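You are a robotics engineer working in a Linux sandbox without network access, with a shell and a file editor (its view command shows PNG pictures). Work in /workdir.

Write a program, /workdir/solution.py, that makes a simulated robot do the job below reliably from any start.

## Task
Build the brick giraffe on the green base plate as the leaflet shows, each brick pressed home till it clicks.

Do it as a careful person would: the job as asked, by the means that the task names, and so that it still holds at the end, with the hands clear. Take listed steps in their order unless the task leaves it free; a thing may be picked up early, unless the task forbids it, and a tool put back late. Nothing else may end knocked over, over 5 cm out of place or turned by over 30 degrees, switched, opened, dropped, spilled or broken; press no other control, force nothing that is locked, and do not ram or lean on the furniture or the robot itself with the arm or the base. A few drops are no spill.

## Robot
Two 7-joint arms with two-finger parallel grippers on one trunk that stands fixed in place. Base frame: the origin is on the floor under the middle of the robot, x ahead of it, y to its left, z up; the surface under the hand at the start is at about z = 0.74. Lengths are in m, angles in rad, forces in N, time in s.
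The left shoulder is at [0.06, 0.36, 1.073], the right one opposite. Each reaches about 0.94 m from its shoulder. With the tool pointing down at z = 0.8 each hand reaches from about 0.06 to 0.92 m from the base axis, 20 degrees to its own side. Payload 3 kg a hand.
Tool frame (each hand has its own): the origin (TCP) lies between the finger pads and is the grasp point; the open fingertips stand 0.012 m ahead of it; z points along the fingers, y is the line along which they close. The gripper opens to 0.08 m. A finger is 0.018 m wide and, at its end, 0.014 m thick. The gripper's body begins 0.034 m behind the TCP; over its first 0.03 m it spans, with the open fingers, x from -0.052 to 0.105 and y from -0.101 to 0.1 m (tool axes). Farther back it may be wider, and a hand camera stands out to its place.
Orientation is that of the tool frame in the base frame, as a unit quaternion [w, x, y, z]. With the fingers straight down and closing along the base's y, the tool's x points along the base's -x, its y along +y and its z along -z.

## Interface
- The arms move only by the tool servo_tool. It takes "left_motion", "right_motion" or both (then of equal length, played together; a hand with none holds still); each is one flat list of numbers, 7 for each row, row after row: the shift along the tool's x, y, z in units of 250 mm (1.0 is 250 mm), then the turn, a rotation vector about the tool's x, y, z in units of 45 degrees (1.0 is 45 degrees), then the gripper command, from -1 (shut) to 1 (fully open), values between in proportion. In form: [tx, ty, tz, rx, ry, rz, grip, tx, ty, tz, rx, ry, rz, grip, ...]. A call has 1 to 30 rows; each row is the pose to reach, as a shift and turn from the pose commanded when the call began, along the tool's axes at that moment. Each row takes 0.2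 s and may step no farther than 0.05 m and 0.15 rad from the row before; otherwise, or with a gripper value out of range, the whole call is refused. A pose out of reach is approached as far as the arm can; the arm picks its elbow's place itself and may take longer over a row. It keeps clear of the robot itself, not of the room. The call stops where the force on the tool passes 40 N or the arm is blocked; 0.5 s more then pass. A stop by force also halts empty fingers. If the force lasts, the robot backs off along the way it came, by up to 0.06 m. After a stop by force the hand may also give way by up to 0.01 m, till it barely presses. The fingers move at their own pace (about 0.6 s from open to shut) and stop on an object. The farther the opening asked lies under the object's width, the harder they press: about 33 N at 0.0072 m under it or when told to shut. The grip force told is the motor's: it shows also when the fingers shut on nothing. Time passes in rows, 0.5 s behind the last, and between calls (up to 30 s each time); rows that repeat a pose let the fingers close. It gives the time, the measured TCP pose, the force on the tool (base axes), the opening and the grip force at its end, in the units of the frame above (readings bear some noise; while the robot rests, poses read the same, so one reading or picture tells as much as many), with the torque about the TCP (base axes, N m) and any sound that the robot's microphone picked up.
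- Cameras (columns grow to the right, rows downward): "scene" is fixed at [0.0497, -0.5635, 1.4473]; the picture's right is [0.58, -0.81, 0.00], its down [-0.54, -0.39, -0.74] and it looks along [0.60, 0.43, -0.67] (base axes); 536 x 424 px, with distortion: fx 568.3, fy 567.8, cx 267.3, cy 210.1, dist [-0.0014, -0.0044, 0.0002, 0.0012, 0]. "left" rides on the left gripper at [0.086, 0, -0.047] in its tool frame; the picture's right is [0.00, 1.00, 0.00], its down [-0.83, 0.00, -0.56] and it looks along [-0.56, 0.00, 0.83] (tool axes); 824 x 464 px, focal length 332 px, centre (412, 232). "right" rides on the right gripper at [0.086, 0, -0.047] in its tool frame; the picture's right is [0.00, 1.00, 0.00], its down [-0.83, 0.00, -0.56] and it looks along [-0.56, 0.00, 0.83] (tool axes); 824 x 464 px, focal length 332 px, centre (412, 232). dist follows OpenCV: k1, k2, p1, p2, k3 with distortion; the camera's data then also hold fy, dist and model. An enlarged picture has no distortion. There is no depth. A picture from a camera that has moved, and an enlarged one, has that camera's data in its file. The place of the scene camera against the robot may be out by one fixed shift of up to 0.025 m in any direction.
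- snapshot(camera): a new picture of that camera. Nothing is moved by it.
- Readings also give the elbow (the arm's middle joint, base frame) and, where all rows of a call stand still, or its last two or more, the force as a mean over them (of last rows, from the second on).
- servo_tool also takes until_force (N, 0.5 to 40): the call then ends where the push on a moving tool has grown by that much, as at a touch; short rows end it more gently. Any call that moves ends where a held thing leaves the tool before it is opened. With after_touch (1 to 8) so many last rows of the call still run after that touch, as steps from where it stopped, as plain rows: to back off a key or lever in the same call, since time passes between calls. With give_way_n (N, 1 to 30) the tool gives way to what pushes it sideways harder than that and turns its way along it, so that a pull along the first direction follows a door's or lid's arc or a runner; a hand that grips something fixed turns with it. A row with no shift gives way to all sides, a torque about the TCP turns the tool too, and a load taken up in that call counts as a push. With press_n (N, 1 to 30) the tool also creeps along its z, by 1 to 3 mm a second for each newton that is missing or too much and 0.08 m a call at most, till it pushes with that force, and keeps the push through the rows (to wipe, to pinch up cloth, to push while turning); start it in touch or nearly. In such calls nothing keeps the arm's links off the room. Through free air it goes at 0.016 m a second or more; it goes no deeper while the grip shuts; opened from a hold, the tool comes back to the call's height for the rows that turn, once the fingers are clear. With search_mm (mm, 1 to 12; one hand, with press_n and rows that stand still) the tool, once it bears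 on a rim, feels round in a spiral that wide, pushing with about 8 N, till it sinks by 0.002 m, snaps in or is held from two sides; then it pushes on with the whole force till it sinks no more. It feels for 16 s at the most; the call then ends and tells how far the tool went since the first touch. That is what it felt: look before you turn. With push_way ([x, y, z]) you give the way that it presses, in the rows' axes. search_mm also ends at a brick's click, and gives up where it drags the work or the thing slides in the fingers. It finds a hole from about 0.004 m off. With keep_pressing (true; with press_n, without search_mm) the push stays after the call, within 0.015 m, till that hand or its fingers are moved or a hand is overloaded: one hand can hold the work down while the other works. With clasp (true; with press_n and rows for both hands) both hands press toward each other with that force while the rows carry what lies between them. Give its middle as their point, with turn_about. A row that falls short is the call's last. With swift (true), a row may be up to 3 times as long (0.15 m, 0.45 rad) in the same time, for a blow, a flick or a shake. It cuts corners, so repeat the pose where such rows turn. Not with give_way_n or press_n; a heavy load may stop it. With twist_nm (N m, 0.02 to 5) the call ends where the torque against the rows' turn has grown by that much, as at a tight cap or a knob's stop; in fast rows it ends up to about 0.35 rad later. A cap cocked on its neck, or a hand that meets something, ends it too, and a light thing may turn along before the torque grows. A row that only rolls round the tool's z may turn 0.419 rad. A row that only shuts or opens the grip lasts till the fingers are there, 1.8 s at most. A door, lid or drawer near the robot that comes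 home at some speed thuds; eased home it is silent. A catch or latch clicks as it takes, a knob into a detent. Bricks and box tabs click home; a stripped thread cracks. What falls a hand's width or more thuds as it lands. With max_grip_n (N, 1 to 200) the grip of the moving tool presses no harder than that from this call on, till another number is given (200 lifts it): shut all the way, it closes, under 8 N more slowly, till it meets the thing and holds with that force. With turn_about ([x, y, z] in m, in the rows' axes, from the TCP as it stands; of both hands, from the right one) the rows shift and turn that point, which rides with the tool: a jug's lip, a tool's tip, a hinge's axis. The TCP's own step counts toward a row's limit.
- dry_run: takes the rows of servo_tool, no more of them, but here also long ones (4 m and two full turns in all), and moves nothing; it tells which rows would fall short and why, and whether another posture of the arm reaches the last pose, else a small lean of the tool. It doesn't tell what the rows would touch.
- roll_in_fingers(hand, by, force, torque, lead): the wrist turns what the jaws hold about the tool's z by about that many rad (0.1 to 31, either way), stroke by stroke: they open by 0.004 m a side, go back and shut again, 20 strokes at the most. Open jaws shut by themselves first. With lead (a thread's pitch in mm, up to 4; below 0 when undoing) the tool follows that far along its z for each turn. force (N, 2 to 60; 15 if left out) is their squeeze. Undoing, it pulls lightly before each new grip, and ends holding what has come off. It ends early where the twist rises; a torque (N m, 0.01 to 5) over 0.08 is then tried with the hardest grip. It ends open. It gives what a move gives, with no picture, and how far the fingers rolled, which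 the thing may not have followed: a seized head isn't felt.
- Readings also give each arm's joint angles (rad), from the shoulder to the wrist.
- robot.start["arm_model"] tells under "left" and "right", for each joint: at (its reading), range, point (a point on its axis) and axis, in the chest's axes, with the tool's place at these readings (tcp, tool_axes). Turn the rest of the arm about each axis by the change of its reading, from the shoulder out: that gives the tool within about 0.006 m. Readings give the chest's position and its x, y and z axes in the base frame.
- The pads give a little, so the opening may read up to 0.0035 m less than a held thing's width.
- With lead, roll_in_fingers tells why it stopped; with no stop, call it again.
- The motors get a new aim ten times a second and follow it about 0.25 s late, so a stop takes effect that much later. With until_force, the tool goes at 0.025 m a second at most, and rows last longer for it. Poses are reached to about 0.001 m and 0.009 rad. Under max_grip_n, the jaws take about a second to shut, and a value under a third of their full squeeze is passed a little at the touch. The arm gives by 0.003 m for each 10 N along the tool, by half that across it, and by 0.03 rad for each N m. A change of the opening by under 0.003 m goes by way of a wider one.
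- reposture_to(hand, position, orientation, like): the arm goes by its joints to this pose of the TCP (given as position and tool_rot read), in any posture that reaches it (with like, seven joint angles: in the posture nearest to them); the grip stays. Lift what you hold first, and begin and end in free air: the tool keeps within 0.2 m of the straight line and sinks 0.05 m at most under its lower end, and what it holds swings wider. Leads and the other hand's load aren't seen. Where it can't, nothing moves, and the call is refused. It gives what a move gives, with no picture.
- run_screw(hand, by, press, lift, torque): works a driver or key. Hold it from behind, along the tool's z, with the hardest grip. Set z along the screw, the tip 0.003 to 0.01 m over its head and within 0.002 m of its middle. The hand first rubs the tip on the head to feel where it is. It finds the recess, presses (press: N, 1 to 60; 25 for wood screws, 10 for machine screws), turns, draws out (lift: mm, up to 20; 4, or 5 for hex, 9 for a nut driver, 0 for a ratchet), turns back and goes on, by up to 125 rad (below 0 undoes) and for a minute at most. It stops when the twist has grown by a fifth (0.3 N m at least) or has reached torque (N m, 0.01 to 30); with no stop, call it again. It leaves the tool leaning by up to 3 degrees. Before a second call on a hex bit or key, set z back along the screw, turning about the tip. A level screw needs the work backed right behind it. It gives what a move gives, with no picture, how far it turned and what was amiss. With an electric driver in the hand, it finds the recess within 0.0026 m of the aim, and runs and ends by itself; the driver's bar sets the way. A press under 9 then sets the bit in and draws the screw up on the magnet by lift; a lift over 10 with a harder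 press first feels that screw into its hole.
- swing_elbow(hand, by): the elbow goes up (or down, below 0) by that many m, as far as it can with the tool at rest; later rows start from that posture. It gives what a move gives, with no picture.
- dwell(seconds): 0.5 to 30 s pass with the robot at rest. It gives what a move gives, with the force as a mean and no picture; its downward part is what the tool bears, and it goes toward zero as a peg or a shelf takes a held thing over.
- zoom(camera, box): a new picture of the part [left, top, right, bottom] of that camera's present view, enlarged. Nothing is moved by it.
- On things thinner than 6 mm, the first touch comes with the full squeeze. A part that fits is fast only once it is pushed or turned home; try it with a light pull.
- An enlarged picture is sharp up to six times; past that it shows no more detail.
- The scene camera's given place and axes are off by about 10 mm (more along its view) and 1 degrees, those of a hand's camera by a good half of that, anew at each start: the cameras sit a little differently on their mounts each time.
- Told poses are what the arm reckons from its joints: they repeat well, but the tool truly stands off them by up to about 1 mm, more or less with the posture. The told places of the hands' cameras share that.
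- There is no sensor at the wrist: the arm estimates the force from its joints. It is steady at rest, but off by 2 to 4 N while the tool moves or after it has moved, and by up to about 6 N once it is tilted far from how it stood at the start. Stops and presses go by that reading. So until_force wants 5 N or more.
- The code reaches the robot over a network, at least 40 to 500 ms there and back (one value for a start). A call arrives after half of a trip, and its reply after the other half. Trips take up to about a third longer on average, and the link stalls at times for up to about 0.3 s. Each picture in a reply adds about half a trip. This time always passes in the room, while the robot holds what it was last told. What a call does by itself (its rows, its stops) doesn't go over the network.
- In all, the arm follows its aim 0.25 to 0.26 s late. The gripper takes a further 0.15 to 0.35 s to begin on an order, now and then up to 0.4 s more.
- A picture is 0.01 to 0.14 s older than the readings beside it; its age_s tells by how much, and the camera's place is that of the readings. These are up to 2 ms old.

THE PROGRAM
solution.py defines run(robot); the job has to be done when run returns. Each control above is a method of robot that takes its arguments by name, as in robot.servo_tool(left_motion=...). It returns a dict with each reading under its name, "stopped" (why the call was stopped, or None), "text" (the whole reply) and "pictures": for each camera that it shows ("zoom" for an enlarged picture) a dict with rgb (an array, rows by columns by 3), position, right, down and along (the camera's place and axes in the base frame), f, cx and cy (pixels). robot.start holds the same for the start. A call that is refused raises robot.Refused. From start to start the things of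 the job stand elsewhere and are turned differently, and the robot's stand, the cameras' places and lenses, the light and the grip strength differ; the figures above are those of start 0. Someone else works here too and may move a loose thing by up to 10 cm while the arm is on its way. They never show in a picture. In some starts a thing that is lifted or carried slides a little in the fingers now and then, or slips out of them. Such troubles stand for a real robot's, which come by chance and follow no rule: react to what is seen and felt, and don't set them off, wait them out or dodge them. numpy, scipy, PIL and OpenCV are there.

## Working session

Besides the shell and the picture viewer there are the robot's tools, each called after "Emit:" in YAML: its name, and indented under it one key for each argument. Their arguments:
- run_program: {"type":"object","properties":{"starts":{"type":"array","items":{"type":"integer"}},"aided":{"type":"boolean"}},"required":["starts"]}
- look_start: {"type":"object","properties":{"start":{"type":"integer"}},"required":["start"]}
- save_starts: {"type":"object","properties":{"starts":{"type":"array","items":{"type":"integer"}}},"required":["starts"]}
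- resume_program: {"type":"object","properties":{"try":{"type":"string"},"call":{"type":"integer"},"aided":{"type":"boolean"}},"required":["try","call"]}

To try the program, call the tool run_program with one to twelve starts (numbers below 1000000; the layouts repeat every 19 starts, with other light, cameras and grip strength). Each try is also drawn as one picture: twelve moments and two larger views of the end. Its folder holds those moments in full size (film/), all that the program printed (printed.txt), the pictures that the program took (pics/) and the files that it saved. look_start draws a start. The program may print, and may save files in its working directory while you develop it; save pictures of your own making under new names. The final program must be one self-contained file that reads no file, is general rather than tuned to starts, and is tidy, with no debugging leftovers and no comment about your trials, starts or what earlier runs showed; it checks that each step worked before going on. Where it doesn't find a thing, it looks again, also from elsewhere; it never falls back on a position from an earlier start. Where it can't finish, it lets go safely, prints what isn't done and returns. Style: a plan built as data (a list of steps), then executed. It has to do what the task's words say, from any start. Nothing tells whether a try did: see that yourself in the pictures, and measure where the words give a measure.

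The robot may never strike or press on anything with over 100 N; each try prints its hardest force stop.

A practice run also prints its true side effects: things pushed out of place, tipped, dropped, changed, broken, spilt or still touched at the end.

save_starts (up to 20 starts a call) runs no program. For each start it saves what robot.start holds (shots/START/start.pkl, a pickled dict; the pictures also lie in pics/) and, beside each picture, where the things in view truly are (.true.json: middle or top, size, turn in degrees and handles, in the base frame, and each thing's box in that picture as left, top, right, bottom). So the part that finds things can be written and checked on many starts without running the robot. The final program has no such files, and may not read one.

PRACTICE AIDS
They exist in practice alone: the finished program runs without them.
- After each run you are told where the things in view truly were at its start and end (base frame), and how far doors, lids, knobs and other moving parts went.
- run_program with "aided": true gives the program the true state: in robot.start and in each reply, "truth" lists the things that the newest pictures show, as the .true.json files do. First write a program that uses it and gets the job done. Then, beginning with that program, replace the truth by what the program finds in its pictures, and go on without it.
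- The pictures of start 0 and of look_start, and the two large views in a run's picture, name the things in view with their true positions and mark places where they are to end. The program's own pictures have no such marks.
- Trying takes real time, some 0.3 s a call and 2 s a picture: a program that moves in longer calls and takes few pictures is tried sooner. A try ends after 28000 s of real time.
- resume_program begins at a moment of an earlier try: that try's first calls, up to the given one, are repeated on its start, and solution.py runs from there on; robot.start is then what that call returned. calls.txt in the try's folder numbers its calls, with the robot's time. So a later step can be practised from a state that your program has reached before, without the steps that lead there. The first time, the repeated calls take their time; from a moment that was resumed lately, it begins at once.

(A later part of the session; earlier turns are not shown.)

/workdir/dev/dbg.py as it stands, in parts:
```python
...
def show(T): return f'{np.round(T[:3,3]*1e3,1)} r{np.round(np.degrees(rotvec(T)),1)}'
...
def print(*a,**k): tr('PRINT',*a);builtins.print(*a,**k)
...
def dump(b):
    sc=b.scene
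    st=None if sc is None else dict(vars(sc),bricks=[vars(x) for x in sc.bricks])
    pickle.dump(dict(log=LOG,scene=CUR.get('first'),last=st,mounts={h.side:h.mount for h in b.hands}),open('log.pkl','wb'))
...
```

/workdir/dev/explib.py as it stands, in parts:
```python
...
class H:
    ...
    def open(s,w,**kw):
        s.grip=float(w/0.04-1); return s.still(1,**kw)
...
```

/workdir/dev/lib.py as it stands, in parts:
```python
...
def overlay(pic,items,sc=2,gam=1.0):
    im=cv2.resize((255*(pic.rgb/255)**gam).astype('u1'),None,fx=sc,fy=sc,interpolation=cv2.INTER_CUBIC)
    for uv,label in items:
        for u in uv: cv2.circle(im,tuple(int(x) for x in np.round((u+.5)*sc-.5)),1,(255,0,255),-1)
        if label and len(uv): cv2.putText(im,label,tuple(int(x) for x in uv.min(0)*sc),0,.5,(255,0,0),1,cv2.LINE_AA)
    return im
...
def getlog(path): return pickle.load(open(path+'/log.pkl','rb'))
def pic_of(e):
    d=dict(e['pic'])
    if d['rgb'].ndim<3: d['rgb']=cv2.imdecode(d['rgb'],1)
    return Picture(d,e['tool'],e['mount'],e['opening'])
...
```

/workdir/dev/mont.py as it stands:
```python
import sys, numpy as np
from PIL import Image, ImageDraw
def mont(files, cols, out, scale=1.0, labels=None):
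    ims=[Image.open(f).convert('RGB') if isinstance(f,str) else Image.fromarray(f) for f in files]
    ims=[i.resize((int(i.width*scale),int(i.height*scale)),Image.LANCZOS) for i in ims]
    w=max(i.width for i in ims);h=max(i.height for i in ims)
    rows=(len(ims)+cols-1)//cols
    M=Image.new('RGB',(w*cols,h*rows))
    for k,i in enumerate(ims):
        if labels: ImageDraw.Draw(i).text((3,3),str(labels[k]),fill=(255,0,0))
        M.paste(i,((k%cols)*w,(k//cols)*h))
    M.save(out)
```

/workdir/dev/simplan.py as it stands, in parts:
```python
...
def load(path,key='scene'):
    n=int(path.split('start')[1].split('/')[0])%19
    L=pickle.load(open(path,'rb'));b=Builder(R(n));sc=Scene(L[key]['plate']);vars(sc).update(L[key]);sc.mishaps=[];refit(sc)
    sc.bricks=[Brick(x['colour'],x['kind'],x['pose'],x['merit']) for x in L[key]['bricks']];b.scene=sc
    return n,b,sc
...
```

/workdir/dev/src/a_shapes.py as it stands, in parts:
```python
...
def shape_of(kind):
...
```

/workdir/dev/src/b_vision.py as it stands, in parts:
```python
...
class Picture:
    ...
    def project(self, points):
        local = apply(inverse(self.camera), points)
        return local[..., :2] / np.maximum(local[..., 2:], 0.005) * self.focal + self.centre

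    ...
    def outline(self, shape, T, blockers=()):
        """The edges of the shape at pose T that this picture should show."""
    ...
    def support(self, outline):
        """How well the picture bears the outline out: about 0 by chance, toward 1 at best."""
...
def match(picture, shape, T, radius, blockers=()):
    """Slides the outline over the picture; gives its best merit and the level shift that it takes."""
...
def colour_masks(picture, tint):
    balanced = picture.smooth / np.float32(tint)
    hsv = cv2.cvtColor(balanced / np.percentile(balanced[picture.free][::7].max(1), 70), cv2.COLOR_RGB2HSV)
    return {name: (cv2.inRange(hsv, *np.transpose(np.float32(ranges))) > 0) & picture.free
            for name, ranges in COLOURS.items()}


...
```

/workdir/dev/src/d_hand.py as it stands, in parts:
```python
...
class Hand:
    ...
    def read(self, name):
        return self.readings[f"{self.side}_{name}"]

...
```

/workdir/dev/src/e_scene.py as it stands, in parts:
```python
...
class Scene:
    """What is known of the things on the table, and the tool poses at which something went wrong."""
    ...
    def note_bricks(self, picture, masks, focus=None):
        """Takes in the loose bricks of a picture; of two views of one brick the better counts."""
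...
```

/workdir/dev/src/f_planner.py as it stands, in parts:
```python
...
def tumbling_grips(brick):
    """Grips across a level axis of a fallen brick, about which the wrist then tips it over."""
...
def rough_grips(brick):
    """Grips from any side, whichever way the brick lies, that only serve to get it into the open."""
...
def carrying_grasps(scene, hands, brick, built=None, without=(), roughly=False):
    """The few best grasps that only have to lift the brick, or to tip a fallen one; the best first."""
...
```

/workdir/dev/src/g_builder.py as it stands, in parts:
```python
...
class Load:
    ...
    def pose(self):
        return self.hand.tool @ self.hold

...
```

```bash
cd /workdir; cat dev/src/g_builder.py; cat dev/dbg.py dev/exp6.py dev/hl.sh dev/tr.sh
```

```text
# ------------------------------------------------------------------------------- doing the job

OVERVIEWS = [(0.48, 0.2), (0.58, 0.17), (0.4, 0.25)]
CALIBRATION_VIEWS = np.radians([(-70, -10), (0, 25), (80, 20), (160, 0)])
LOOK_ALIKES = [("2x2", "2x2 slope"), ("2x3", "2x3 slope")]
PRESSING_FORCES = {"horn": (10, 16), "2x6": (30,), "2x3 slope": (30,)}
# Where, in the plate's x and y, a brick that did not go on is aimed at the following tries.
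NUDGES = [(0, 0), (0, 0), (0.0008, 0), (-0.0008, 0), (0, 0.0008), (0, -0.0008)]
SUNK, HOME = 0.0025, 0.001
TRIES = 8


class Load:
    """A brick in a hand, with its pose in the tool's frame."""

    def __init__(self, grasp):
        self.hand, self.brick, self.grip = grasp.hand, grasp.brick, grasp.grip
        self.hold = inverse(self.hand.tool) @ self.brick.pose @ grasp.spin
        self.shape = shape_of(self.brick.kind)

    @property
    def pose(self):
        return self.hand.tool @ self.hold

    @property
    def gripped(self):
        return self.hand.opening > 0.008

    def tool_for(self, pose):
        return pose @ inverse(self.hold)

    def measure(self, picture):
        """Finds how the brick sits in the fingers, in which it may have slid or swung."""
        fit = locate(picture, self.shape, [self.pose], 0.004, ANYHOW)
        if fit.support < CONVINCING:
            slid = [picture.tool @ shift(z=z) @ turn(y=pitch) @ self.hold
                    for z in (-0.003, 0, 0.003, 0.006, 0.009) for pitch in np.arange(-0.4, 0.45, 0.1)]
            fit = max(fit, locate(picture, self.shape, slid, 0.008, ANYHOW, tries=4), key=lambda f: f.support)
        if fit.support < 0.45 or not self.gripped:
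            raise Trouble("the brick in the hand is not to be made out")
        self.hold = inverse(picture.tool) @ fit.pose


class Builder:
    def __init__(self, robot):
        readings = dict(robot.start)
        self.hands = [Hand(robot, side, readings) for side in ("left", "right")]
        self.scene = None
        self.load = None
        self.silent = []

    # Moving

    def travel(self, hand, goal):
        """Moves the hand to the goal by a free way, with the other arm out of it."""
        for other in self.hands:
            if other is not hand:
                self.park(other)
        self.follow_route(hand, goal)

    def park(self, hand):
        if gap(hand.tool, self.scene.parking(hand)) > 0.03 or hand.tool[2, 3] < 1.05:
            self.follow_route(hand, self.scene.parking(hand))

    def follow_route(self, hand, goal):
        loaded = self.load and self.load.hand is hand
        corners = apply(self.load.hold, self.load.shape.corners) if loaded else None
        hand.raise_elbow()
        reply = hand.move(*self.scene.route(hand, goal, corners))
        if loaded and not self.load.gripped:
            raise Trouble("the brick slipped out of the fingers")
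        if reply["stopped"] or np.linalg.norm(hand.tool[:3, 3] - goal[:3, 3]) > 0.015:
            raise Trouble(f"the {hand.side} hand did not get where it was sent")

    def view_from(self, hand, pose):
        """A picture from the pose, or from as near it as there is room and reach."""
        hand.asked_opening = WIDE_OPEN
        self.travel(hand, self.scene.with_room(hand, pose))
        return hand.look()

    def view_of(self, point, tilt, distance, yaw=0.0):
        """A picture of the point by the nearer hand, and its colour masks."""
        hand = self.nearer_hand(point)
        picture = self.view_from(hand, hand.viewpoint(point, yaw, tilt, distance))
        return picture, colour_masks(picture, hand.tint)

    def nearer_hand(self, point):
        return min(self.hands, key=lambda hand: np.linalg.norm(point - hand.shoulder))

    # Looking

    def prepare(self):
        self.take_bearings()
        for hand in sorted(self.hands, key=lambda hand: -gap(self.scene.plate, shift(*hand.shoulder))):
            self.calibrate(hand)
        self.survey()

    def take_bearings(self):
        """Finds the plate, the tray and the leaflet from high above."""
        pictures, masks, floor = [], [], TABLE + TRAY_THICKNESS
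        for x, y in OVERVIEWS:
            for hand in self.hands:
                hand.raise_elbow()
                hand.move(shift(z=max(1.1 - hand.tool[2, 3], 0)) @ hand.tool,
                          upright(x, y * hand.sign, 1.1, 0) @ turn(y=0.26) @ DOWN)
            fits = []
            for hand in self.hands:
                pictures.append(hand.look())
                hand.tint = grey_of(pictures[-1])
                masks.append(colour_masks(pictures[-1], hand.tint))
                fits.append(find_plate(pictures[-1], masks[-1], floor, model_after(0)))
            if any(fits):
                plate = max(filter(None, fits), key=merit_of).pose
                scene = Scene(upright(*plate[:2, 3], floor, heading(plate)))
                if scene.note_furniture(pictures, masks):
                    self.scene = scene
                    return
        raise Trouble("the base plate on its tray is not to be seen")

    def calibrate(self, hand):
        """Finds how the camera sits on the hand from four views of the plate."""
        scene, model, sightings = self.scene, model_after(0), []
        guesses = [shift(z=z) @ T for z in (-0.009, -0.003, 0.003, 0.009) for T in turned(scene.plate, (-0.015, 0.015))]
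        for angle, tilt in CALIBRATION_VIEWS:
            yaw = hand.bearing(scene.plate) - hand.sign * angle
            picture = self.view_from(hand, hand.viewpoint(scene.plate[:3, 3], yaw, tilt, 0.19))
            fit = on_right_studs(picture, model, locate(picture, model, guesses, 0.016, ANYHOW, tries=3), ANYHOW)
            if fit.support > 0.55:
                sightings.append((picture.tool, inverse(picture.camera) @ fit.pose))
        if len(sightings) < 3:
            raise Trouble("the base plate is not where it was seen")
        mount, plate, misfit = solve_mount(hand.mount, sightings, TABLE + TRAY_THICKNESS)
        if misfit > 2:
            raise Trouble("the views of the base plate disagree")
        hand.mount, scene.plate = mount, plate

    def survey(self):
        """Finds everything anew; while bricks are missing it looks more closely, round the model
        and from farther on."""
        scene = self.scene
        lanes = np.linspace(-0.28, 0.44, 4)
        if gap(self.hands[0].tool, scene.parking(self.hands[0])) > 0.03:
            lanes = lanes[::-1]
        views = [self.view_of(apply(scene.tray, (-0.04, y, 0)), 0.26, 0.35) for y in lanes]
        scene.note_plate(views)
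        scene.note_furniture(*zip(*views))
        scene.bricks = []
        for view in views:
            scene.note_bricks(*view)
        self.clear_up_doubts()
        plate, hand = scene.plate[:3, 3], self.nearer_hand(scene.plate[:3, 3])
        further = [(plate, 0.15, 0.28, hand.bearing(scene.plate) - hand.sign * angle) for angle in (-1.2, 0.9, 3.0)]
        further += [(apply(scene.tray, (x, y, 0)), 0.4, 0.33) for x in (0.12, -0.2) for y in lanes[::-1]]
        for view in further:
            if -scene.stock():
                scene.note_bricks(*self.view_of(*view))
                self.clear_up_doubts()

    def clear_up_doubts(self):
        for _ in range(6):
            for brick in self.scene.doubtful()[:1]:
                self.inspect(brick)

    def inspect(self, brick):
        """Looks closely at what lies where a brick was seen, from a side that the model leaves free."""
        scene, centre = self.scene, brick.centre
        hand, solids = self.nearer_hand(centre), placed(model_after(scene.built), scene.plate).solids
        around = centre + box_corners((-0.02, 0.02), (-0.02, 0.02), (0.01,))

        def drawback(pose):
            eye = (pose @ hand.mount)[:3, 3]
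            return np.linalg.norm(eye - centre) - 0.3 * unblocked(around, eye, solids).mean() + 0.02 * abs(heading(pose))

        yaws = hand.bearing(brick.pose) - hand.sign * (WRIST_MIDDLE + np.linspace(-2.1, 2.1, 5))
        picture = self.view_from(hand, min((scene.with_room(hand, hand.viewpoint(centre, yaw, 0.3, 0.19)) for yaw in yaws),
                                           key=drawback))
        scene.bricks.remove(brick)
        scene.note_bricks(picture, colour_masks(picture, hand.tint), centre)
        for found in scene.bricks:
            found.checked |= np.linalg.norm(found.centre - centre) < 0.035

    def pinpoint(self, hand, brick):
        """Measures a loose brick from just above it; tells whether it is and lies as was thought."""
        scene, kind, before = self.scene, brick.kind, brick.pose
        reach, blockers = np.linalg.norm(half_size(kind)) + 0.015, [shape.solids[:1] for shape in scene.model()]
        picture = hand.look(brick.centre + box_corners((-reach, reach), (-reach, reach), (-0.012, 0.012)))
        fit = locate(picture, shape_of(kind), turned(before, (0, -0.06, 0.06)), 0.012, STANDING, blockers)
        fit = with_lean(picture, kind, fit, blockers)
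        for other in next((kinds for kinds in LOOK_ALIKES if kind in kinds and brick.stands), ()):
            for pose in turned(fit.pose, np.arange(0, symmetry(other) - 0.1, np.pi / 2 if "2x2" in other else np.pi)):
                rival = refine(picture, shape_of(other), pose, STANDING, blockers)
                if rival.support > max(fit.support + 0.05, CONVINCING):
                    brick.kind, fit = other, rival
        if fit.support < (0.55 if brick.checked else CONVINCING):
            if not brick.checked:
                self.inspect(brick)
            if brick.checked or -scene.stock():
                raise Trouble("the brick is not where it was seen")
            return False
        brick.pose = scene.grounded(picture, brick.kind, fit.pose)
        return brick.kind == kind and gap(brick.pose, before) < 0.004 and np.linalg.norm(rotvec(inverse(before) @ brick.pose)) < 0.12

    def look_at_seat(self, step):
        load = self.load
        round_seat = apply(self.scene.plate @ seat(step), box_corners((-0.035, 0.035), (-0.03, 0.03), (-LAYER, 0)))
        return load.hand.look(np.vstack([round_seat, apply(load.pose, load.shape.corners)]) if step.layer else None)

    def sight(self, step):
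        """Measures, in one picture, the brick in the hand and the model under it."""
        scene, load, picture = self.scene, self.load, self.look_at_seat(step)
        load.measure(picture)
        model = part_near(model_after(scene.built), seat(step)[:3, 3], 0.07 if step.layer else 0.2)
        blockers = [placed(load.shape, load.pose).solids]
        fit = locate(picture, model, [scene.plate], 0.006, STANDING, blockers)
        if step.layer == 0:
            fit = on_right_studs(picture, model, fit, STANDING, blockers)
        if fit.support < 0.55:
            raise Trouble("the model is not where it was")
        scene.plate = fit.pose

    # Handling

    def pick(self, grasp):
        """Takes the brick; gives False where a near look calls for another grasp."""
        hand, brick = grasp.hand, grasp.brick
        hand.asked_opening = grasp.opening
        self.travel(hand, shift(z=0.03) @ brick.pose @ grasp.spin @ grasp.grip.pose)
        if not self.pinpoint(hand, brick):
            return False
        goal = brick.pose @ grasp.spin @ grasp.grip.pose
        with self.scene.noting_mishap(goal):
            hand.move(shift(z=0.021) @ goal, goal, pace=0.011, until_force=9)
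            if hand.tool[2, 3] > goal[2, 3] + 0.0025:
                raise Trouble("the fingers met something on the way down")
            hand.set_fingers(0)
            self.load = Load(grasp)
            self.scene.bricks.remove(brick)
            if not self.load.gripped or hand.opening > grasp.grip.width + 0.004:
                raise Trouble("the fingers did not get hold of the brick")
        return True

    def lay_down(self, pose):
        """Sets the brick down in the pose, and looks how it lies if it was to topple from there."""
        load, brick, level = self.load, self.load.brick, pose[2, 2] > 0.995
        goal = load.tool_for(pose)
        with self.scene.noting_mishap(goal):
            self.travel(load.hand, shift(z=0.02) @ goal)
            load.hand.move(shift(z=-0.003 * level) @ goal, pace=0.003, until_force=6)
            if load.hand.tool[2, 3] > goal[2, 3] + 0.014:
                raise Trouble("something is in the way where the brick was to be laid")
        brick.pose = shift(*apply(load.pose, centre_of(brick.kind))[:2], self.scene.tray[2, 3]) @ resting(brick.kind, frame(pose[:3, :3]))
        brick.merit, brick.checked, brick.laid_at = 0.0, False, self.scene.built
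        self.scene.bricks.append(brick)
        self.release()
        if not level:
            self.inspect(brick)

    def release(self):
        load, self.load = self.load, None
        load.hand.let_go(max(load.grip.width, load.hand.opening) + 0.012)

    def lower(self, step, nudge):
        """Sets the brick on its studs, coming down a little aside of any neighbour."""
        scene, load = self.scene, self.load
        goal = load.tool_for(scene.plate @ shift(*nudge) @ seat(step))
        if load.hand.out_of_reach(goal) or goal[2, 2] > -np.cos(0.3):
            raise Trouble("the brick sits too badly in the fingers")
        aside = np.zeros(3)
        for other in PLAN[:scene.built]:
            way = scene.plate[:3, :3] @ (seat(step) - seat(other))[:3, 3]
            if other.layer == step.layer and np.linalg.norm(way) < 2.5 * PITCH:
                aside += 0.002 * way / np.linalg.norm(way)
        beside = [shift(*aside) @ shift(z=z) @ goal for z in (0.028, 0.011)] if aside.any() else []
        if not load.hand.move(*beside, shift(z=0.009) @ goal, pace=0.011, until_force=9)["stopped"]:
            load.hand.play([shift(z=z) @ goal for z in np.arange(0.0075, -0.002, -0.0015)], until_force=6)
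        if not load.gripped:
            raise Trouble("the brick slipped out of the fingers")

    def height_over(self, step):
        return (inverse(self.scene.plate @ seat(step)) @ self.load.pose)[2, 3]

    def press(self, step):
        """Presses the brick that rests on its studs; tells whether it has gone onto them."""
        hand = self.load.hand
        for force in PRESSING_FORCES.get(step.kind, (20, 30)):
            if self.height_over(step) < 0.006:
                hand.press(force)
            if self.height_over(step) > SUNK or (clicked(hand) and self.height_over(step) < HOME):
                break
        if self.height_over(step) < SUNK and not clicked(hand):
            self.load.measure(self.look_at_seat(step))
        return self.height_over(step) < SUNK

    def press_home(self, step):
        """Takes a new grip, amid the brick and toward its ends, and presses till it has clicked."""
        load, hand = self.load, self.load.hand
        length = np.clip(half_size(step.kind)[0] - 0.016, 0, 0.032)
        for x in (0, length, -length):
            if clicked(hand):
                return
            hand.set_fingers(load.grip.width + 0.008)
            hand.move(self.scene.plate @ seat(step) @ shift(x) @ load.grip.pose, pace=0.008, until_force=9)
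            hand.set_fingers(0)
            hand.press(16 if step.kind == "horn" else 30)

    def build_in(self, step):
        scene, load = self.scene, self.load
        for nudge in NUDGES:
            self.travel(load.hand, shift(z=HOVER) @ load.tool_for(scene.plate @ seat(step)))
            self.sight(step)
            load.hand.sounds = ""
            self.lower(step, nudge)
            if self.press(step):
                scene.built += 1
                self.press_home(step)
                self.release()
                if not clicked(load.hand):
                    self.silent.append(step)
                return
            load.hand.move(shift(z=0.03) @ load.hand.tool, pace=0.01)
        raise Trouble("the brick does not go onto its studs")

    def carry_out(self, index):
        """Does one step of the plan, first righting or laying aside any brick that calls for it."""
        for _ in range(14):
            if self.scene.built > index:
                return
            grasp, spot = next_action(self.scene, self.hands)
            if self.pick(grasp):
                self.build_in(PLAN[index]) if spot is None else self.lay_down(spot)
        raise Trouble("no brick comes to hand")

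    def free_hands(self):
        """Lays down what a hand still holds."""
        load = self.load
        if load and load.gripped:
            grip = load.grip._replace(pose=inverse(load.hold))
            spot = next(free_spots(self.scene, load.hand, load.brick, grip, True), None)
            if spot is not None:
                self.lay_down(spot)
        if self.load:
            self.release()

    def recover(self):
        self.free_hands()
        self.survey()

    def withdraw(self):
        if self.scene:
            self.free_hands()
            for hand in self.hands:
                self.park(hand)


def clicked(hand):
    return hand.sounds.count("click") > hand.sounds.count("pop")


def persist(action, recovery=None):
    """Tries the action till it works, with the recovery between tries; tells whether it did."""
    for attempt in range(TRIES):
        try:
            if attempt and recovery:
                recovery()
            action()
            return True
        except Trouble as trouble:
            print(f"  trouble: {trouble}")
    return False


def run(robot):
    builder = Builder(robot)
    if persist(builder.prepare):
        for index in range(len(PLAN)):
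            if not persist(functools.partial(builder.carry_out, index), builder.recover):
                break
    persist(builder.withdraw)
    done = builder.scene.built if builder.scene else 0
    for step in builder.silent:
        print(f"no click was heard: leaflet step {step.number}, {step.colour} {step.kind}")
    for step in PLAN[done:]:
        print(f"not done: leaflet step {step.number}, {step.colour} {step.kind}")
    print(f"{done} of {len(PLAN)} bricks are built in")


import pickle,time,traceback,builtins
LOG=[];TR=open('trace.txt','w');CUR={}
np.set_printoptions(suppress=True,precision=2,linewidth=190)
def show(T): return f'{np.round(T[:3,3]*1e3,1)} r{np.round(np.degrees(rotvec(T)),1)}'
def showt(T): return f'{np.round(T[:3,3]*1e3,1)} h{np.degrees(heading(T)):.1f} tilt{np.degrees(np.arccos(min(1,abs(T[2,2])))):.1f}'
def tr(*a):
    t=CUR['b'].hands[0].readings.get('time',0) if 'b' in CUR else 0
    TR.write(f'{t:7.1f} '+' '.join(map(str,a))+'\n');TR.flush()
def print(*a,**k): tr('PRINT',*a);builtins.print(*a,**k)
_init=Builder.__init__
def __init__(self,robot): _init(self,robot);CUR['b']=self
Builder.__init__=__init__
def state(sc): return None if sc is None else dict(vars(sc),fixtures=None,bricks=[dict(vars(x)) for x in sc.bricks])
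_look=Hand.look
def look(self,points=None):
    pic=_look(self,points);b=CUR['b']
    LOG.append(dict(hand=self.side,time=self.readings['time'],pic=dict(rgb=cv2.imencode('.png',pic.rgb.astype('u1'))[1],f=pic.focal,cx=pic.centre[0],cy=pic.centre[1]),tool=pic.tool,mount=self.mount,opening=self.opening,tint=self.tint,elbow=self.read('elbow'),joints=self.read('joint angles'),scene=state(b.scene),load=b.load and (b.load.brick.kind,b.load.hold),where=[f.name for f in traceback.extract_stack()[-7:-1]]))
    tr('    look',len(LOG)-1,self.side,f'f={pic.focal:.0f}')
    return pic
Hand.look=look
_play=Hand.play
def play(self,poses,**o):
    r=_play(self,poses,**o)
    tr('    play',self.side[0],len(poses),{k:v for k,v in o.items() if k!='push_way'} or '',showt(self.tool),'err',np.round((self.tool-poses[-1])[:3,3]*1e3,1),'F',np.round(self.read('contact_force'),1),'op',self.opening,'g',self.read('grip_force'),'STOP '+str(r['stopped'])[:70] if r['stopped'] else '','HEARD '+str(r.get('heard')) if r.get('heard') else '')
    return r
Hand.play=play
_sm=solve_mount
def solve_mount(m,s,f):
    r=_sm(m,s,f);tr('mount',len(s),show(r[0]),'plate',show(r[1]),round(r[2],2));return r
_loc=locate
def locate(picture,shape,guesses,*a,**k):
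    f=_loc(picture,shape,guesses,*a,**k)
    w=traceback.extract_stack()[-2].name
    if w in('pinpoint','sight','measure'): tr('    locate',w,f'sup {f.support:.2f} seen {f.seen:.2f}',show(inverse(guesses[0])@f.pose))
    return f
def wrap_method(name,before=None,after=None):
    old=getattr(Builder,name)
    def new(self,*a,**k):
        tr(name,before(self,*a,**k) if before else '')
        r=old(self,*a,**k)
        if after: tr('  ->',name,after(self,r,*a,**k))
        return r
    setattr(Builder,name,new)
wrap_method('carry_out',lambda b,i:f'======== {i} {PLAN[i].colour} {PLAN[i].kind}')
wrap_method('pick',lambda b,g:f'{g.hand.side} {g.brick.colour} {g.brick.kind} {showt(g.brick.pose)} up {g.brick.pose[2,2]:.2f} grip {showt(g.grip.pose)} open {g.opening:.3f} cost {g.cost:.2f}')
wrap_method('lay_down',lambda b,p:showt(p))
wrap_method('survey',None,lambda b,r:f'plate {showt(b.scene.plate)} stock {dict((k,v) for k,v in b.scene.stock().items() if v)}')
wrap_method('sight',None,lambda b,r,s:f'plate {showt(b.scene.plate)} grip {showt(inverse(b.load.hold))}')
wrap_method('lower',None,lambda b,r,s,n:f'rel {show(inverse(b.scene.plate@seat(s))@b.load.pose)}')
wrap_method('press',None,lambda b,r,s,**k:f'{r} rel {show(inverse(b.scene.plate@seat(s))@b.load.pose)}')
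wrap_method('recover')
wrap_method('press_home',None,lambda b,r,s:b.load.hand.sounds)
def brs(x): return f'{x.colour} {x.kind} {np.round(x.centre*1e3)} up {x.pose[2,2]:.2f} m{x.merit:.3f}'
wrap_method('inspect',lambda b,x:brs(x),lambda b,r,x:[brs(y) for y in b.scene.bricks if np.linalg.norm(y.centre-x.centre)<.05])
_prep=Builder.prepare
def prepare(self):
    _prep(self);sc=self.scene;CUR['first']=dict(vars(sc),bricks=[dict(vars(x)) for x in sc.bricks])
Builder.prepare=prepare
def dump(b):
    sc=b.scene
    st=None if sc is None else dict(vars(sc),bricks=[vars(x) for x in sc.bricks])
    pickle.dump(dict(log=LOG,scene=CUR.get('first'),last=st,mounts={h.side:h.mount for h in b.hands}),open('log.pkl','wb'))
_run=run
def run(robot):
    t0=time.time()
    try: _run(robot)
    except Exception: print(traceback.format_exc()[-900:])
    finally:
        dump(CUR['b']);builtins.print('real',round(time.time()-t0),'sim',CUR['b'].hands[0].readings['time'])


_prep2=Builder.prepare
def prepare(self):
    _prep2(self);sc=self.scene
    rng=np.random.default_rng(int(abs(sc.plate[0,3])*1e6))
    kinds=['2x2','horn',['2x2 slope','2x3 slope'][rng.integers(2)],['2x3','2x6','2x2'][rng.integers(3)]]
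    for n,kind in enumerate(kinds):
      try:
        c=[(g.cost+rng.random(),g) for br in sc.bricks if br.kind==kind and br.laid_at is None for g in carrying_grasps(sc,self.hands,br)[:1]]
        g=min(c,key=lambda x:x[0])[1]
        if not self.pick(g) and not self.pick(carrying_grasps(sc,self.hands,g.brick)[0]): continue
        h=g.hand;spot=next(free_spots(sc,h,g.brick,g.grip._replace(rest=turn(y=.2)),True))
        p=sc.plate[:3,3] if n==0 else spot[:3,3]
        T=upright(*p[:2],.749+.115,h.bearing(shift(*p))-h.sign*WRIST_MIDDLE)@turn(*[(.9,0),(0,1.0),(.9,0),(-.9,0)][rng.integers(4)])@DOWN
        if not h.reaches(T): T=upright(*p[:2],.749+.115,h.bearing(shift(*p)))@turn(x=.9)@DOWN
        self.travel(h,h.within_reach(T));h.set_fingers(.07);self.load=None;tr('DROPPED',g.brick.colour,kind,showt(T))
        g.brick.pose=shift(*p);g.brick.laid_at=0;sc.bricks.append(g.brick)
      except (Trouble,StopIteration,ValueError,IndexError) as e: tr('EXP',repr(e));self.free_hands()
    self.survey();tr('AFTER DROPS',[brs(x) for x in sc.bricks if not x.kind or sc.astray(x)])
Builder.prepare=prepare
#!/bin/bash
# hl.sh run t0 t1 [width]: high-level trace
awk -v a=$2 -v b=$3 '$1>=a && $1<=b' /workdir/runs/$1/trace.txt | grep -v -e " play " -e " look " -e "sight $" -e "lower $" -e "press $" -e "press_home" -e "survey $" -e "recover" -e " sight " -e "locate measure" | sed 's/  */ /g; s/tilt/t/g; s/np.float64//g' | cut -c1-${4:-170}
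#!/bin/bash
# tr.sh run from_time to_time
awk -v a=$2 -v b=$3 '$1>=a && $1<=b' /workdir/runs/$1/trace.txt | sed 's/  */ /g; s/STOP stopped in row/STOP/; s/(.* hand): the force on the tool changed.*/touch/; s/until_force/uf/' | cut -c1-${4:-190}
```

```bash
cd /workdir; cat dev/simplan.py dev/lib.py dev/v.py dev/t20.py; dev/hl.sh 012_start13 1000 3000 200 | tail -40
```

```text
import sys,pickle,time,glob;sys.path.insert(0,'dev')
from lib import *
class R:
    def __init__(s,n): s.start=pickle.load(open(f'shots/{n}/start.pkl','rb'))
def put(h,T):
    h.readings[h.side+'_position']=list(T[:3,3]);q=Rotation.from_matrix(T[:3,:3]).as_quat();h.readings[h.side+'_tool_rot']=[q[3],*q[:3]]
def refit(sc):
    if sc.fixtures is None: return
    a,b=sc.tray_half+RIM_WIDTH/2
    rims=[apply(shift(x,y),grid(half,RIM_HEIGHT,0.006)) for side in(-1,1) for x,y,half in((side*a,0,(RIM_WIDTH/2,b)),(0,side*b,(a,RIM_WIDTH/2)))]
    sc.fixtures=np.vstack([sc.fixtures,apply(sc.tray,np.vstack(rims))])
def load(path,key='scene'):
    n=int(path.split('start')[1].split('/')[0])%19
    L=pickle.load(open(path,'rb'));b=Builder(R(n));sc=Scene(L[key]['plate']);vars(sc).update(L[key]);sc.mishaps=[];refit(sc)
    sc.bricks=[Brick(x['colour'],x['kind'],x['pose'],x['merit']) for x in L[key]['bricks']];b.scene=sc
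    return n,b,sc
def topple(kind,spot):
    if spot[2,2]>.995: return spot
    best=max([(np.trace((upright(0,0,0,a)@r)[:3,:3].T@spot[:3,:3])+(r[2,2]-spot[2,2])*1.2,a,k) for k,r in enumerate(RESTS(kind)) for a in np.arange(0,6.28,.1)])
    return upright(*apply(spot,centre_of(kind))[:2],.749,best[1])@RESTS(kind)[best[2]]
def RESTS(kind):
    spins=np.arange(0,6.2,symmetry(kind))
    return [np.eye(4)]+[r@turn(z=a) for r in fallen_poses(kind) for a in spins]
def simulate(b,sc):
    out=[];t=time.time()
    for h in b.hands: put(h,sc.parking(h))
    try:
        while sc.built<len(PLAN) and len(out)<45:
            step=PLAN[sc.built];g,spot=next_action(sc,b.hands);h=g.hand
            for o in b.hands:
                if o is not h: put(o,sc.parking(o))
            T=g.brick.pose@g.spin@g.grip.pose;sc.route(h,shift(z=.03)@T);put(h,T);sc.bricks.remove(g.brick)
            goal=(sc.plate@seat(step) if spot is None else spot)@g.grip.pose
            sc.route(h,shift(z=.04)@goal,apply(inverse(g.grip.pose),shape_of(g.brick.kind).corners));put(h,shift(z=.04)@goal)
            pitch=round(np.degrees(np.arccos(min(1,-g.grip.pose[2,2]))))
            tag=('' if abs(g.grip.pose[2,3]-GRIP_HEIGHT)<1e-4 else f'h{g.grip.pose[2,3]*1e3:.0f}')+(f'p{pitch}' if pitch else '')+('n' if g.opening<g.grip.width+.01 else '')
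            if spot is None: sc.built+=1;out.append(h.side[0].upper()+tag)
            else: g.brick.pose=topple(g.brick.kind,spot);g.brick.laid_at=sc.built;sc.bricks.append(g.brick);out.append(f'({h.side[0]} {g.brick.kind} {tag})')
    except Trouble as e: out.append(f'TROUBLE {sc.built} {e}')
    return ' '.join(out),round(time.time()-t,1)
if __name__=='__main__':
    for path in sys.argv[1:]:
        n,b,sc=load(path)
        if len(sc.bricks)>5: print(n,*simulate(b,sc))
import glob,os
_d=os.path.dirname(os.path.abspath(__file__))
for _f in sorted(glob.glob(_d+'/src/*.py')): exec(compile(open(_f).read(),_f,'exec'))
np.set_printoptions(suppress=True,precision=2,linewidth=170)
def tool_of(st,h):
    q=st[h+'_tool_rot'];return frame(Rotation.from_quat([*q[1:],q[0]]).as_matrix(),st[h+'_position'])
def nominal():
    a=np.radians(34.3);return frame(np.array([[0,1,0],[-np.cos(a),0,-np.sin(a)],[-np.sin(a),0,np.cos(a)]]).T,[.086,0,-.0475])
def overlay(pic,items,sc=2,gam=1.0):
    im=cv2.resize((255*(pic.rgb/255)**gam).astype('u1'),None,fx=sc,fy=sc,interpolation=cv2.INTER_CUBIC)
    for uv,label in items:
        for u in uv: cv2.circle(im,tuple(int(x) for x in np.round((u+.5)*sc-.5)),1,(255,0,255),-1)
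        if label and len(uv): cv2.putText(im,label,tuple(int(x) for x in uv.min(0)*sc),0,.5,(255,0,0),1,cv2.LINE_AA)
    return im
import pickle
def getlog(path): return pickle.load(open(path+'/log.pkl','rb'))
def pic_of(e):
    d=dict(e['pic'])
    if d['rgb'].ndim<3: d['rgb']=cv2.imdecode(d['rgb'],1)
    return Picture(d,e['tool'],e['mount'],e['opening'])
def show(T): return f'{np.round(T[:3,3]*1e3,1)} r{np.round(np.degrees(rotvec(T)),1)}'
import sys;sys.path.insert(0,'dev')
from lib import *
from mont import mont
# usage: v.py scale gamma run:idx ...
sc=float(sys.argv[1]);gam=float(sys.argv[2]);ims=[];cache={}
for a in sys.argv[3:]:
    r,k=a.split(':');L=cache.setdefault(r,None) or getlog('runs/'+r);cache[r]=L
    for i in k.split(','):
        e=L['log'][int(i)];p=pic_of(e);im=(255*(p.rgb/255)**gam).astype('u1')
        im=cv2.resize(im,(824,464));cv2.putText(im,f'{r}:{i} {e["where"][-1]}',(5,20),0,.7,(255,0,0),2);ims.append(im)
mont(ims,2 if len(ims)<5 else 3,'dev/m1.png',sc)
import sys;sys.path.insert(0,'dev')
from simplan import *
path='runs/010_start3/log.pkl';L=pickle.load(open(path,'rb'));n,b,sc=load(path)
for i in range(37,50):
    e=L['log'][i];sc.plate=e['scene']['plate'];sc.built=e['scene']['built'];sc.bricks=[];p=pic_of(e);t=time.time()
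    ref=[x for x in L['log'][42]['scene']['bricks'] if x['colour']=='brown'];ref=min(ref,key=lambda x:gap(x['pose'],L['log'][42]['tool']))
    if e['where'][-1] not in('view_from','pinpoint'): continue
    sc.note_bricks(p,colour_masks(p,e['tint']),apply(ref['pose'],(0,0,.01)))
    print(i,e['where'][-2:],[(x.colour,x.kind,np.round(x.centre*1e3),round(x.pose[2,2],2),round(x.merit,3)) for x in sc.bricks if gap(x.pose,ref['pose'])<.05],round(time.time()-t,1))
 1128.1 inspect black None [289. -79. 751.] up 1.00 m0.000
 1151.0 -> inspect []
 1151.0 inspect black None [513. 209. 760.] up 1.00 m0.000
 1159.1 -> inspect ['black horn [514. 208. 758.] up -0.12 m0.062']
 1159.1 -> survey plate [584.2 -78.6 749.2] h-162.5 t0.0 stock {('black', None): 1}
 1159.1 carry_out ======== 19 black horn
 1159.1 PRINT trouble: no black horn can be taken
 1189.7 inspect black None [289. -95. 751.] up 1.00 m0.000
 1212.0 -> inspect []
 1212.0 inspect black None [513. 208. 760.] up 1.00 m0.000
 1219.4 -> inspect ['black horn [513. 208. 758.] up -0.11 m0.060']
 1219.4 -> survey plate [584.2 -78.6 749.2] h-162.5 t0.0 stock {('black', None): 4}
 1219.4 carry_out ======== 19 black horn
 1219.4 PRINT trouble: no black horn can be taken
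 1250.8 inspect black None [513. 209. 760.] up 1.00 m0.000
 1275.6 -> inspect ['black horn [514. 208. 758.] up -0.12 m0.060']
 1275.6 -> survey plate [584.2 -78.6 749.2] h-162.5 t0.0 stock {('black', None): 1}
 1275.6 carry_out ======== 19 black horn
 1275.6 PRINT trouble: no black horn can be taken
 1304.5 inspect black None [289. -85. 751.] up 1.00 m0.000
 1326.0 -> inspect []
 1326.0 inspect black None [513. 209. 760.] up 1.00 m0.000
 1333.5 -> inspect ['black horn [517. 210. 760.] up 0.34 m0.070']
 1333.5 -> survey plate [584.2 -78.6 749.2] h-162.5 t0.0 stock {('black', None): 2}
 1333.5 carry_out ======== 19 black horn
 1333.5 pick left black horn [507.4 207. 756.6] h119.8 t70.4 up 0.34 grip [-0. 7.7 19. ] h90.0 t53.1 open 0.030 cost 0.17
 1340.8 locate pinpoint sup 0.42 seen 0.19 [-0.8 -1. 4.4] r[-0. -0. -0.]
 1340.8 PRINT trouble: no black horn can be taken
 1374.3 inspect black None [513. 209. 760.] up 1.00 m0.000
 1394.5 -> inspect ['black horn [515. 207. 758.] up -0.12 m0.060']
 1394.5 -> survey plate [584.2 -78.6 749.2] h-162.5 t0.0 stock {('black', None): 1}
 1394.5 carry_out ======== 19 black horn
 1394.5 PRINT trouble: no black horn can be taken
 1424.4 inspect black None [513. 209. 760.] up 1.00 m0.000
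 1450.9 -> inspect ['black horn [513. 208. 758.] up -0.11 m0.061']
 1450.9 -> survey plate [584.2 -78.6 749.2] h-162.5 t0.0 stock {('black', None): 2}
 1450.9 carry_out ======== 19 black horn
 1450.9 PRINT trouble: no black horn can be taken
 1468.1 PRINT not done: leaflet step 11, black horn
 1468.1 PRINT 19 of 20 bricks are built in
```

```bash
cd /workdir; cat > dev/t21.py <<'E'
import sys;sys.path.insert(0,'dev')
from simplan import *
from mont import mont
path='runs/012_start13/log.pkl';L=pickle.load(open(path,'rb'));n,b,sc=load(path,'last')
idx=[i for i,e in enumerate(L['log']) if 'inspect' in e['where']]
print(idx[-8:])
h=[x for x in sc.bricks if x.kind=='horn'][0];print(show(h.pose),h.pose[:3,2])
e=L['log'][idx[-1]];p=pic_of(e)
o=p.outline(shape_of('horn'),h.pose);print(p.support(o))
c=p.project(h.centre).astype(int)
ims=[]
for items in ([],[(o.pixels,'')]):
    im=overlay(p,items,6,.5)[(c[1]-40)*6:(c[1]+40)*6,(c[0]-50)*6:(c[0]+50)*6];ims.append(im)
mont(ims,2,'dev/m1.png',1)
tg=tumbling_grips(h);print(len(tg),len(rough_grips(h)))
print(len(carrying_grasps(sc,b.hands,h)),len(carrying_grasps(sc,b.hands,h,roughly=True)))
print([(x.colour,x.kind,np.round(x.centre*1e3)) for x in sc.bricks])
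E
python3 dev/t21.py
```

```text
[90, 95, 96, 101, 106, 107, 113, 118]
[515.5 196.9 759. ] r[-35.2 125.8 116.2] [-0.2   0.97 -0.11]
0.6536165998415558
20 192
0 4
[('black', None, array([289.,  84., 751.])), ('black', None, array([444., 723., 751.])), ('black', 'horn', array([513., 208., 758.]))]
```

View /workdir/dev/m1.png

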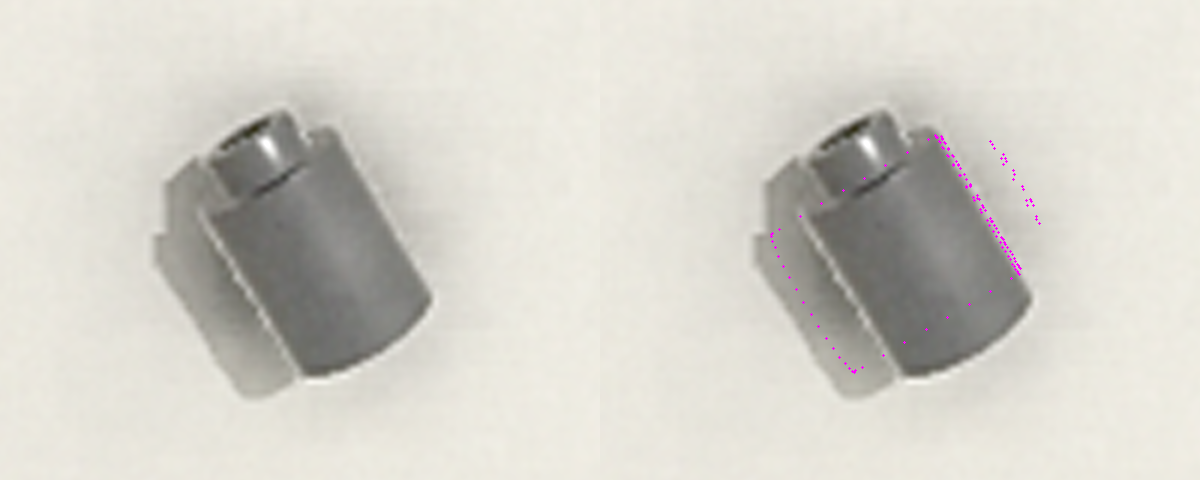

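```bash
cd /workdir; cat > dev/mkset.py <<'E'
import sys,re;sys.path.insert(0,'dev')
from simplan import *
out=[]
for r in sorted(glob.glob('runs/01[2-9]_start*')):
    if not os.path.exists(r+'/log.pkl'): continue
    L=getlog(r);lines=open(r+'/trace.txt').read().split('\n');seen=[]
    for k,l in enumerate(lines):
        m=re.match(r'\s*([\d.]+) inspect (.*?) \[(.*?)\]',l)
        if not m: continue
        c=np.array(m.group(3).split(),float)/1e3
        j=next((x for x in lines[k+1:k+14] if ' look ' in x),None)
        if j is None: continue
        e=L['log'][int(j.split()[2])]
        if 'inspect' not in e['where']: continue
        if sum(np.linalg.norm(c-s)<.004 for s in seen)>=1: continue
        seen.append(c);out.append(dict(run=r[5:],idx=int(j.split()[2]),e=e,centre=c,name=m.group(2),fixtures=L['last']['fixtures']))
print(len(out));pickle.dump(out,open('dev/closeset.pkl','wb'))
E
python3 dev/mkset.py
cat > dev/t22.py <<'E'
import sys;sys.path.insert(0,'dev')
from simplan import *
from mont import mont
from multiprocessing import Pool
S=pickle.load(open('dev/closeset.pkl','rb'))
def one(k):
    s=S[k];e=s['e'];sc=Scene(e['scene']['plate']);vars(sc).update(e['scene']);sc.bricks=[];p=pic_of(e);t=time.time()
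    sc.note_bricks(p,colour_masks(p,e['tint']),s['centre']);t=time.time()-t
    near=[x for x in sc.bricks if np.linalg.norm(x.centre-s['centre'])<.04]
    items=[];txt=[]
    for x in near:
        if x.kind:
            o=p.outline(shape_of(x.kind),x.pose);items.append((o.pixels,''));txt.append(f'{x.kind} up{x.pose[2,2]:.2f} s{p.support(o):.2f} m{x.merit:.3f}')
        else: txt.append(x.colour+'?')
    im=overlay(p,items,3,.55);c=((p.project(s['centre'])+.5)*3).astype(int);h=165
    im=np.pad(im,((400,400),(400,400),(0,0)))[c[1]+400-h:c[1]+400+h,c[0]+400-h:c[0]+400+h].copy()
    for i,x in enumerate([f'{k} {s["run"][9:]}:{s["idx"]} {t:.0f}s']+txt): cv2.putText(im,x,(3,14+15*i),0,.5,(255,0,0),1,cv2.LINE_AA)
    return im if near else None
if __name__=='__main__':
    ks=eval(sys.argv[1])
    with Pool(2) as P: ims=P.map(one,ks,1)
    print('empty',[k for k,i in zip(ks,ims) if i is None])
    mont([i for i in ims if i is not None],6,'dev/m1.png',1)
E
cat dev/mont.py
```

```text
44
import sys, numpy as np
from PIL import Image, ImageDraw
def mont(files, cols, out, scale=1.0, labels=None):
    ims=[Image.open(f).convert('RGB') if isinstance(f,str) else Image.fromarray(f) for f in files]
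    ims=[i.resize((int(i.width*scale),int(i.height*scale)),Image.LANCZOS) for i in ims]
    w=max(i.width for i in ims);h=max(i.height for i in ims)
    rows=(len(ims)+cols-1)//cols
    M=Image.new('RGB',(w*cols,h*rows))
    for k,i in enumerate(ims):
        if labels: ImageDraw.Draw(i).text((3,3),str(labels[k]),fill=(255,0,0))
        M.paste(i,((k%cols)*w,(k//cols)*h))
    M.save(out)
```

```bash
cd /workdir; export OMP_NUM_THREADS=1 OPENBLAS_NUM_THREADS=1; time python3 dev/t22.py 'range(44)'
```

```text
empty [9, 14, 16, 17, 18, 19, 30, 31]
real	0m33.882s
user	1m3.731s
sys	0m1.234s
```

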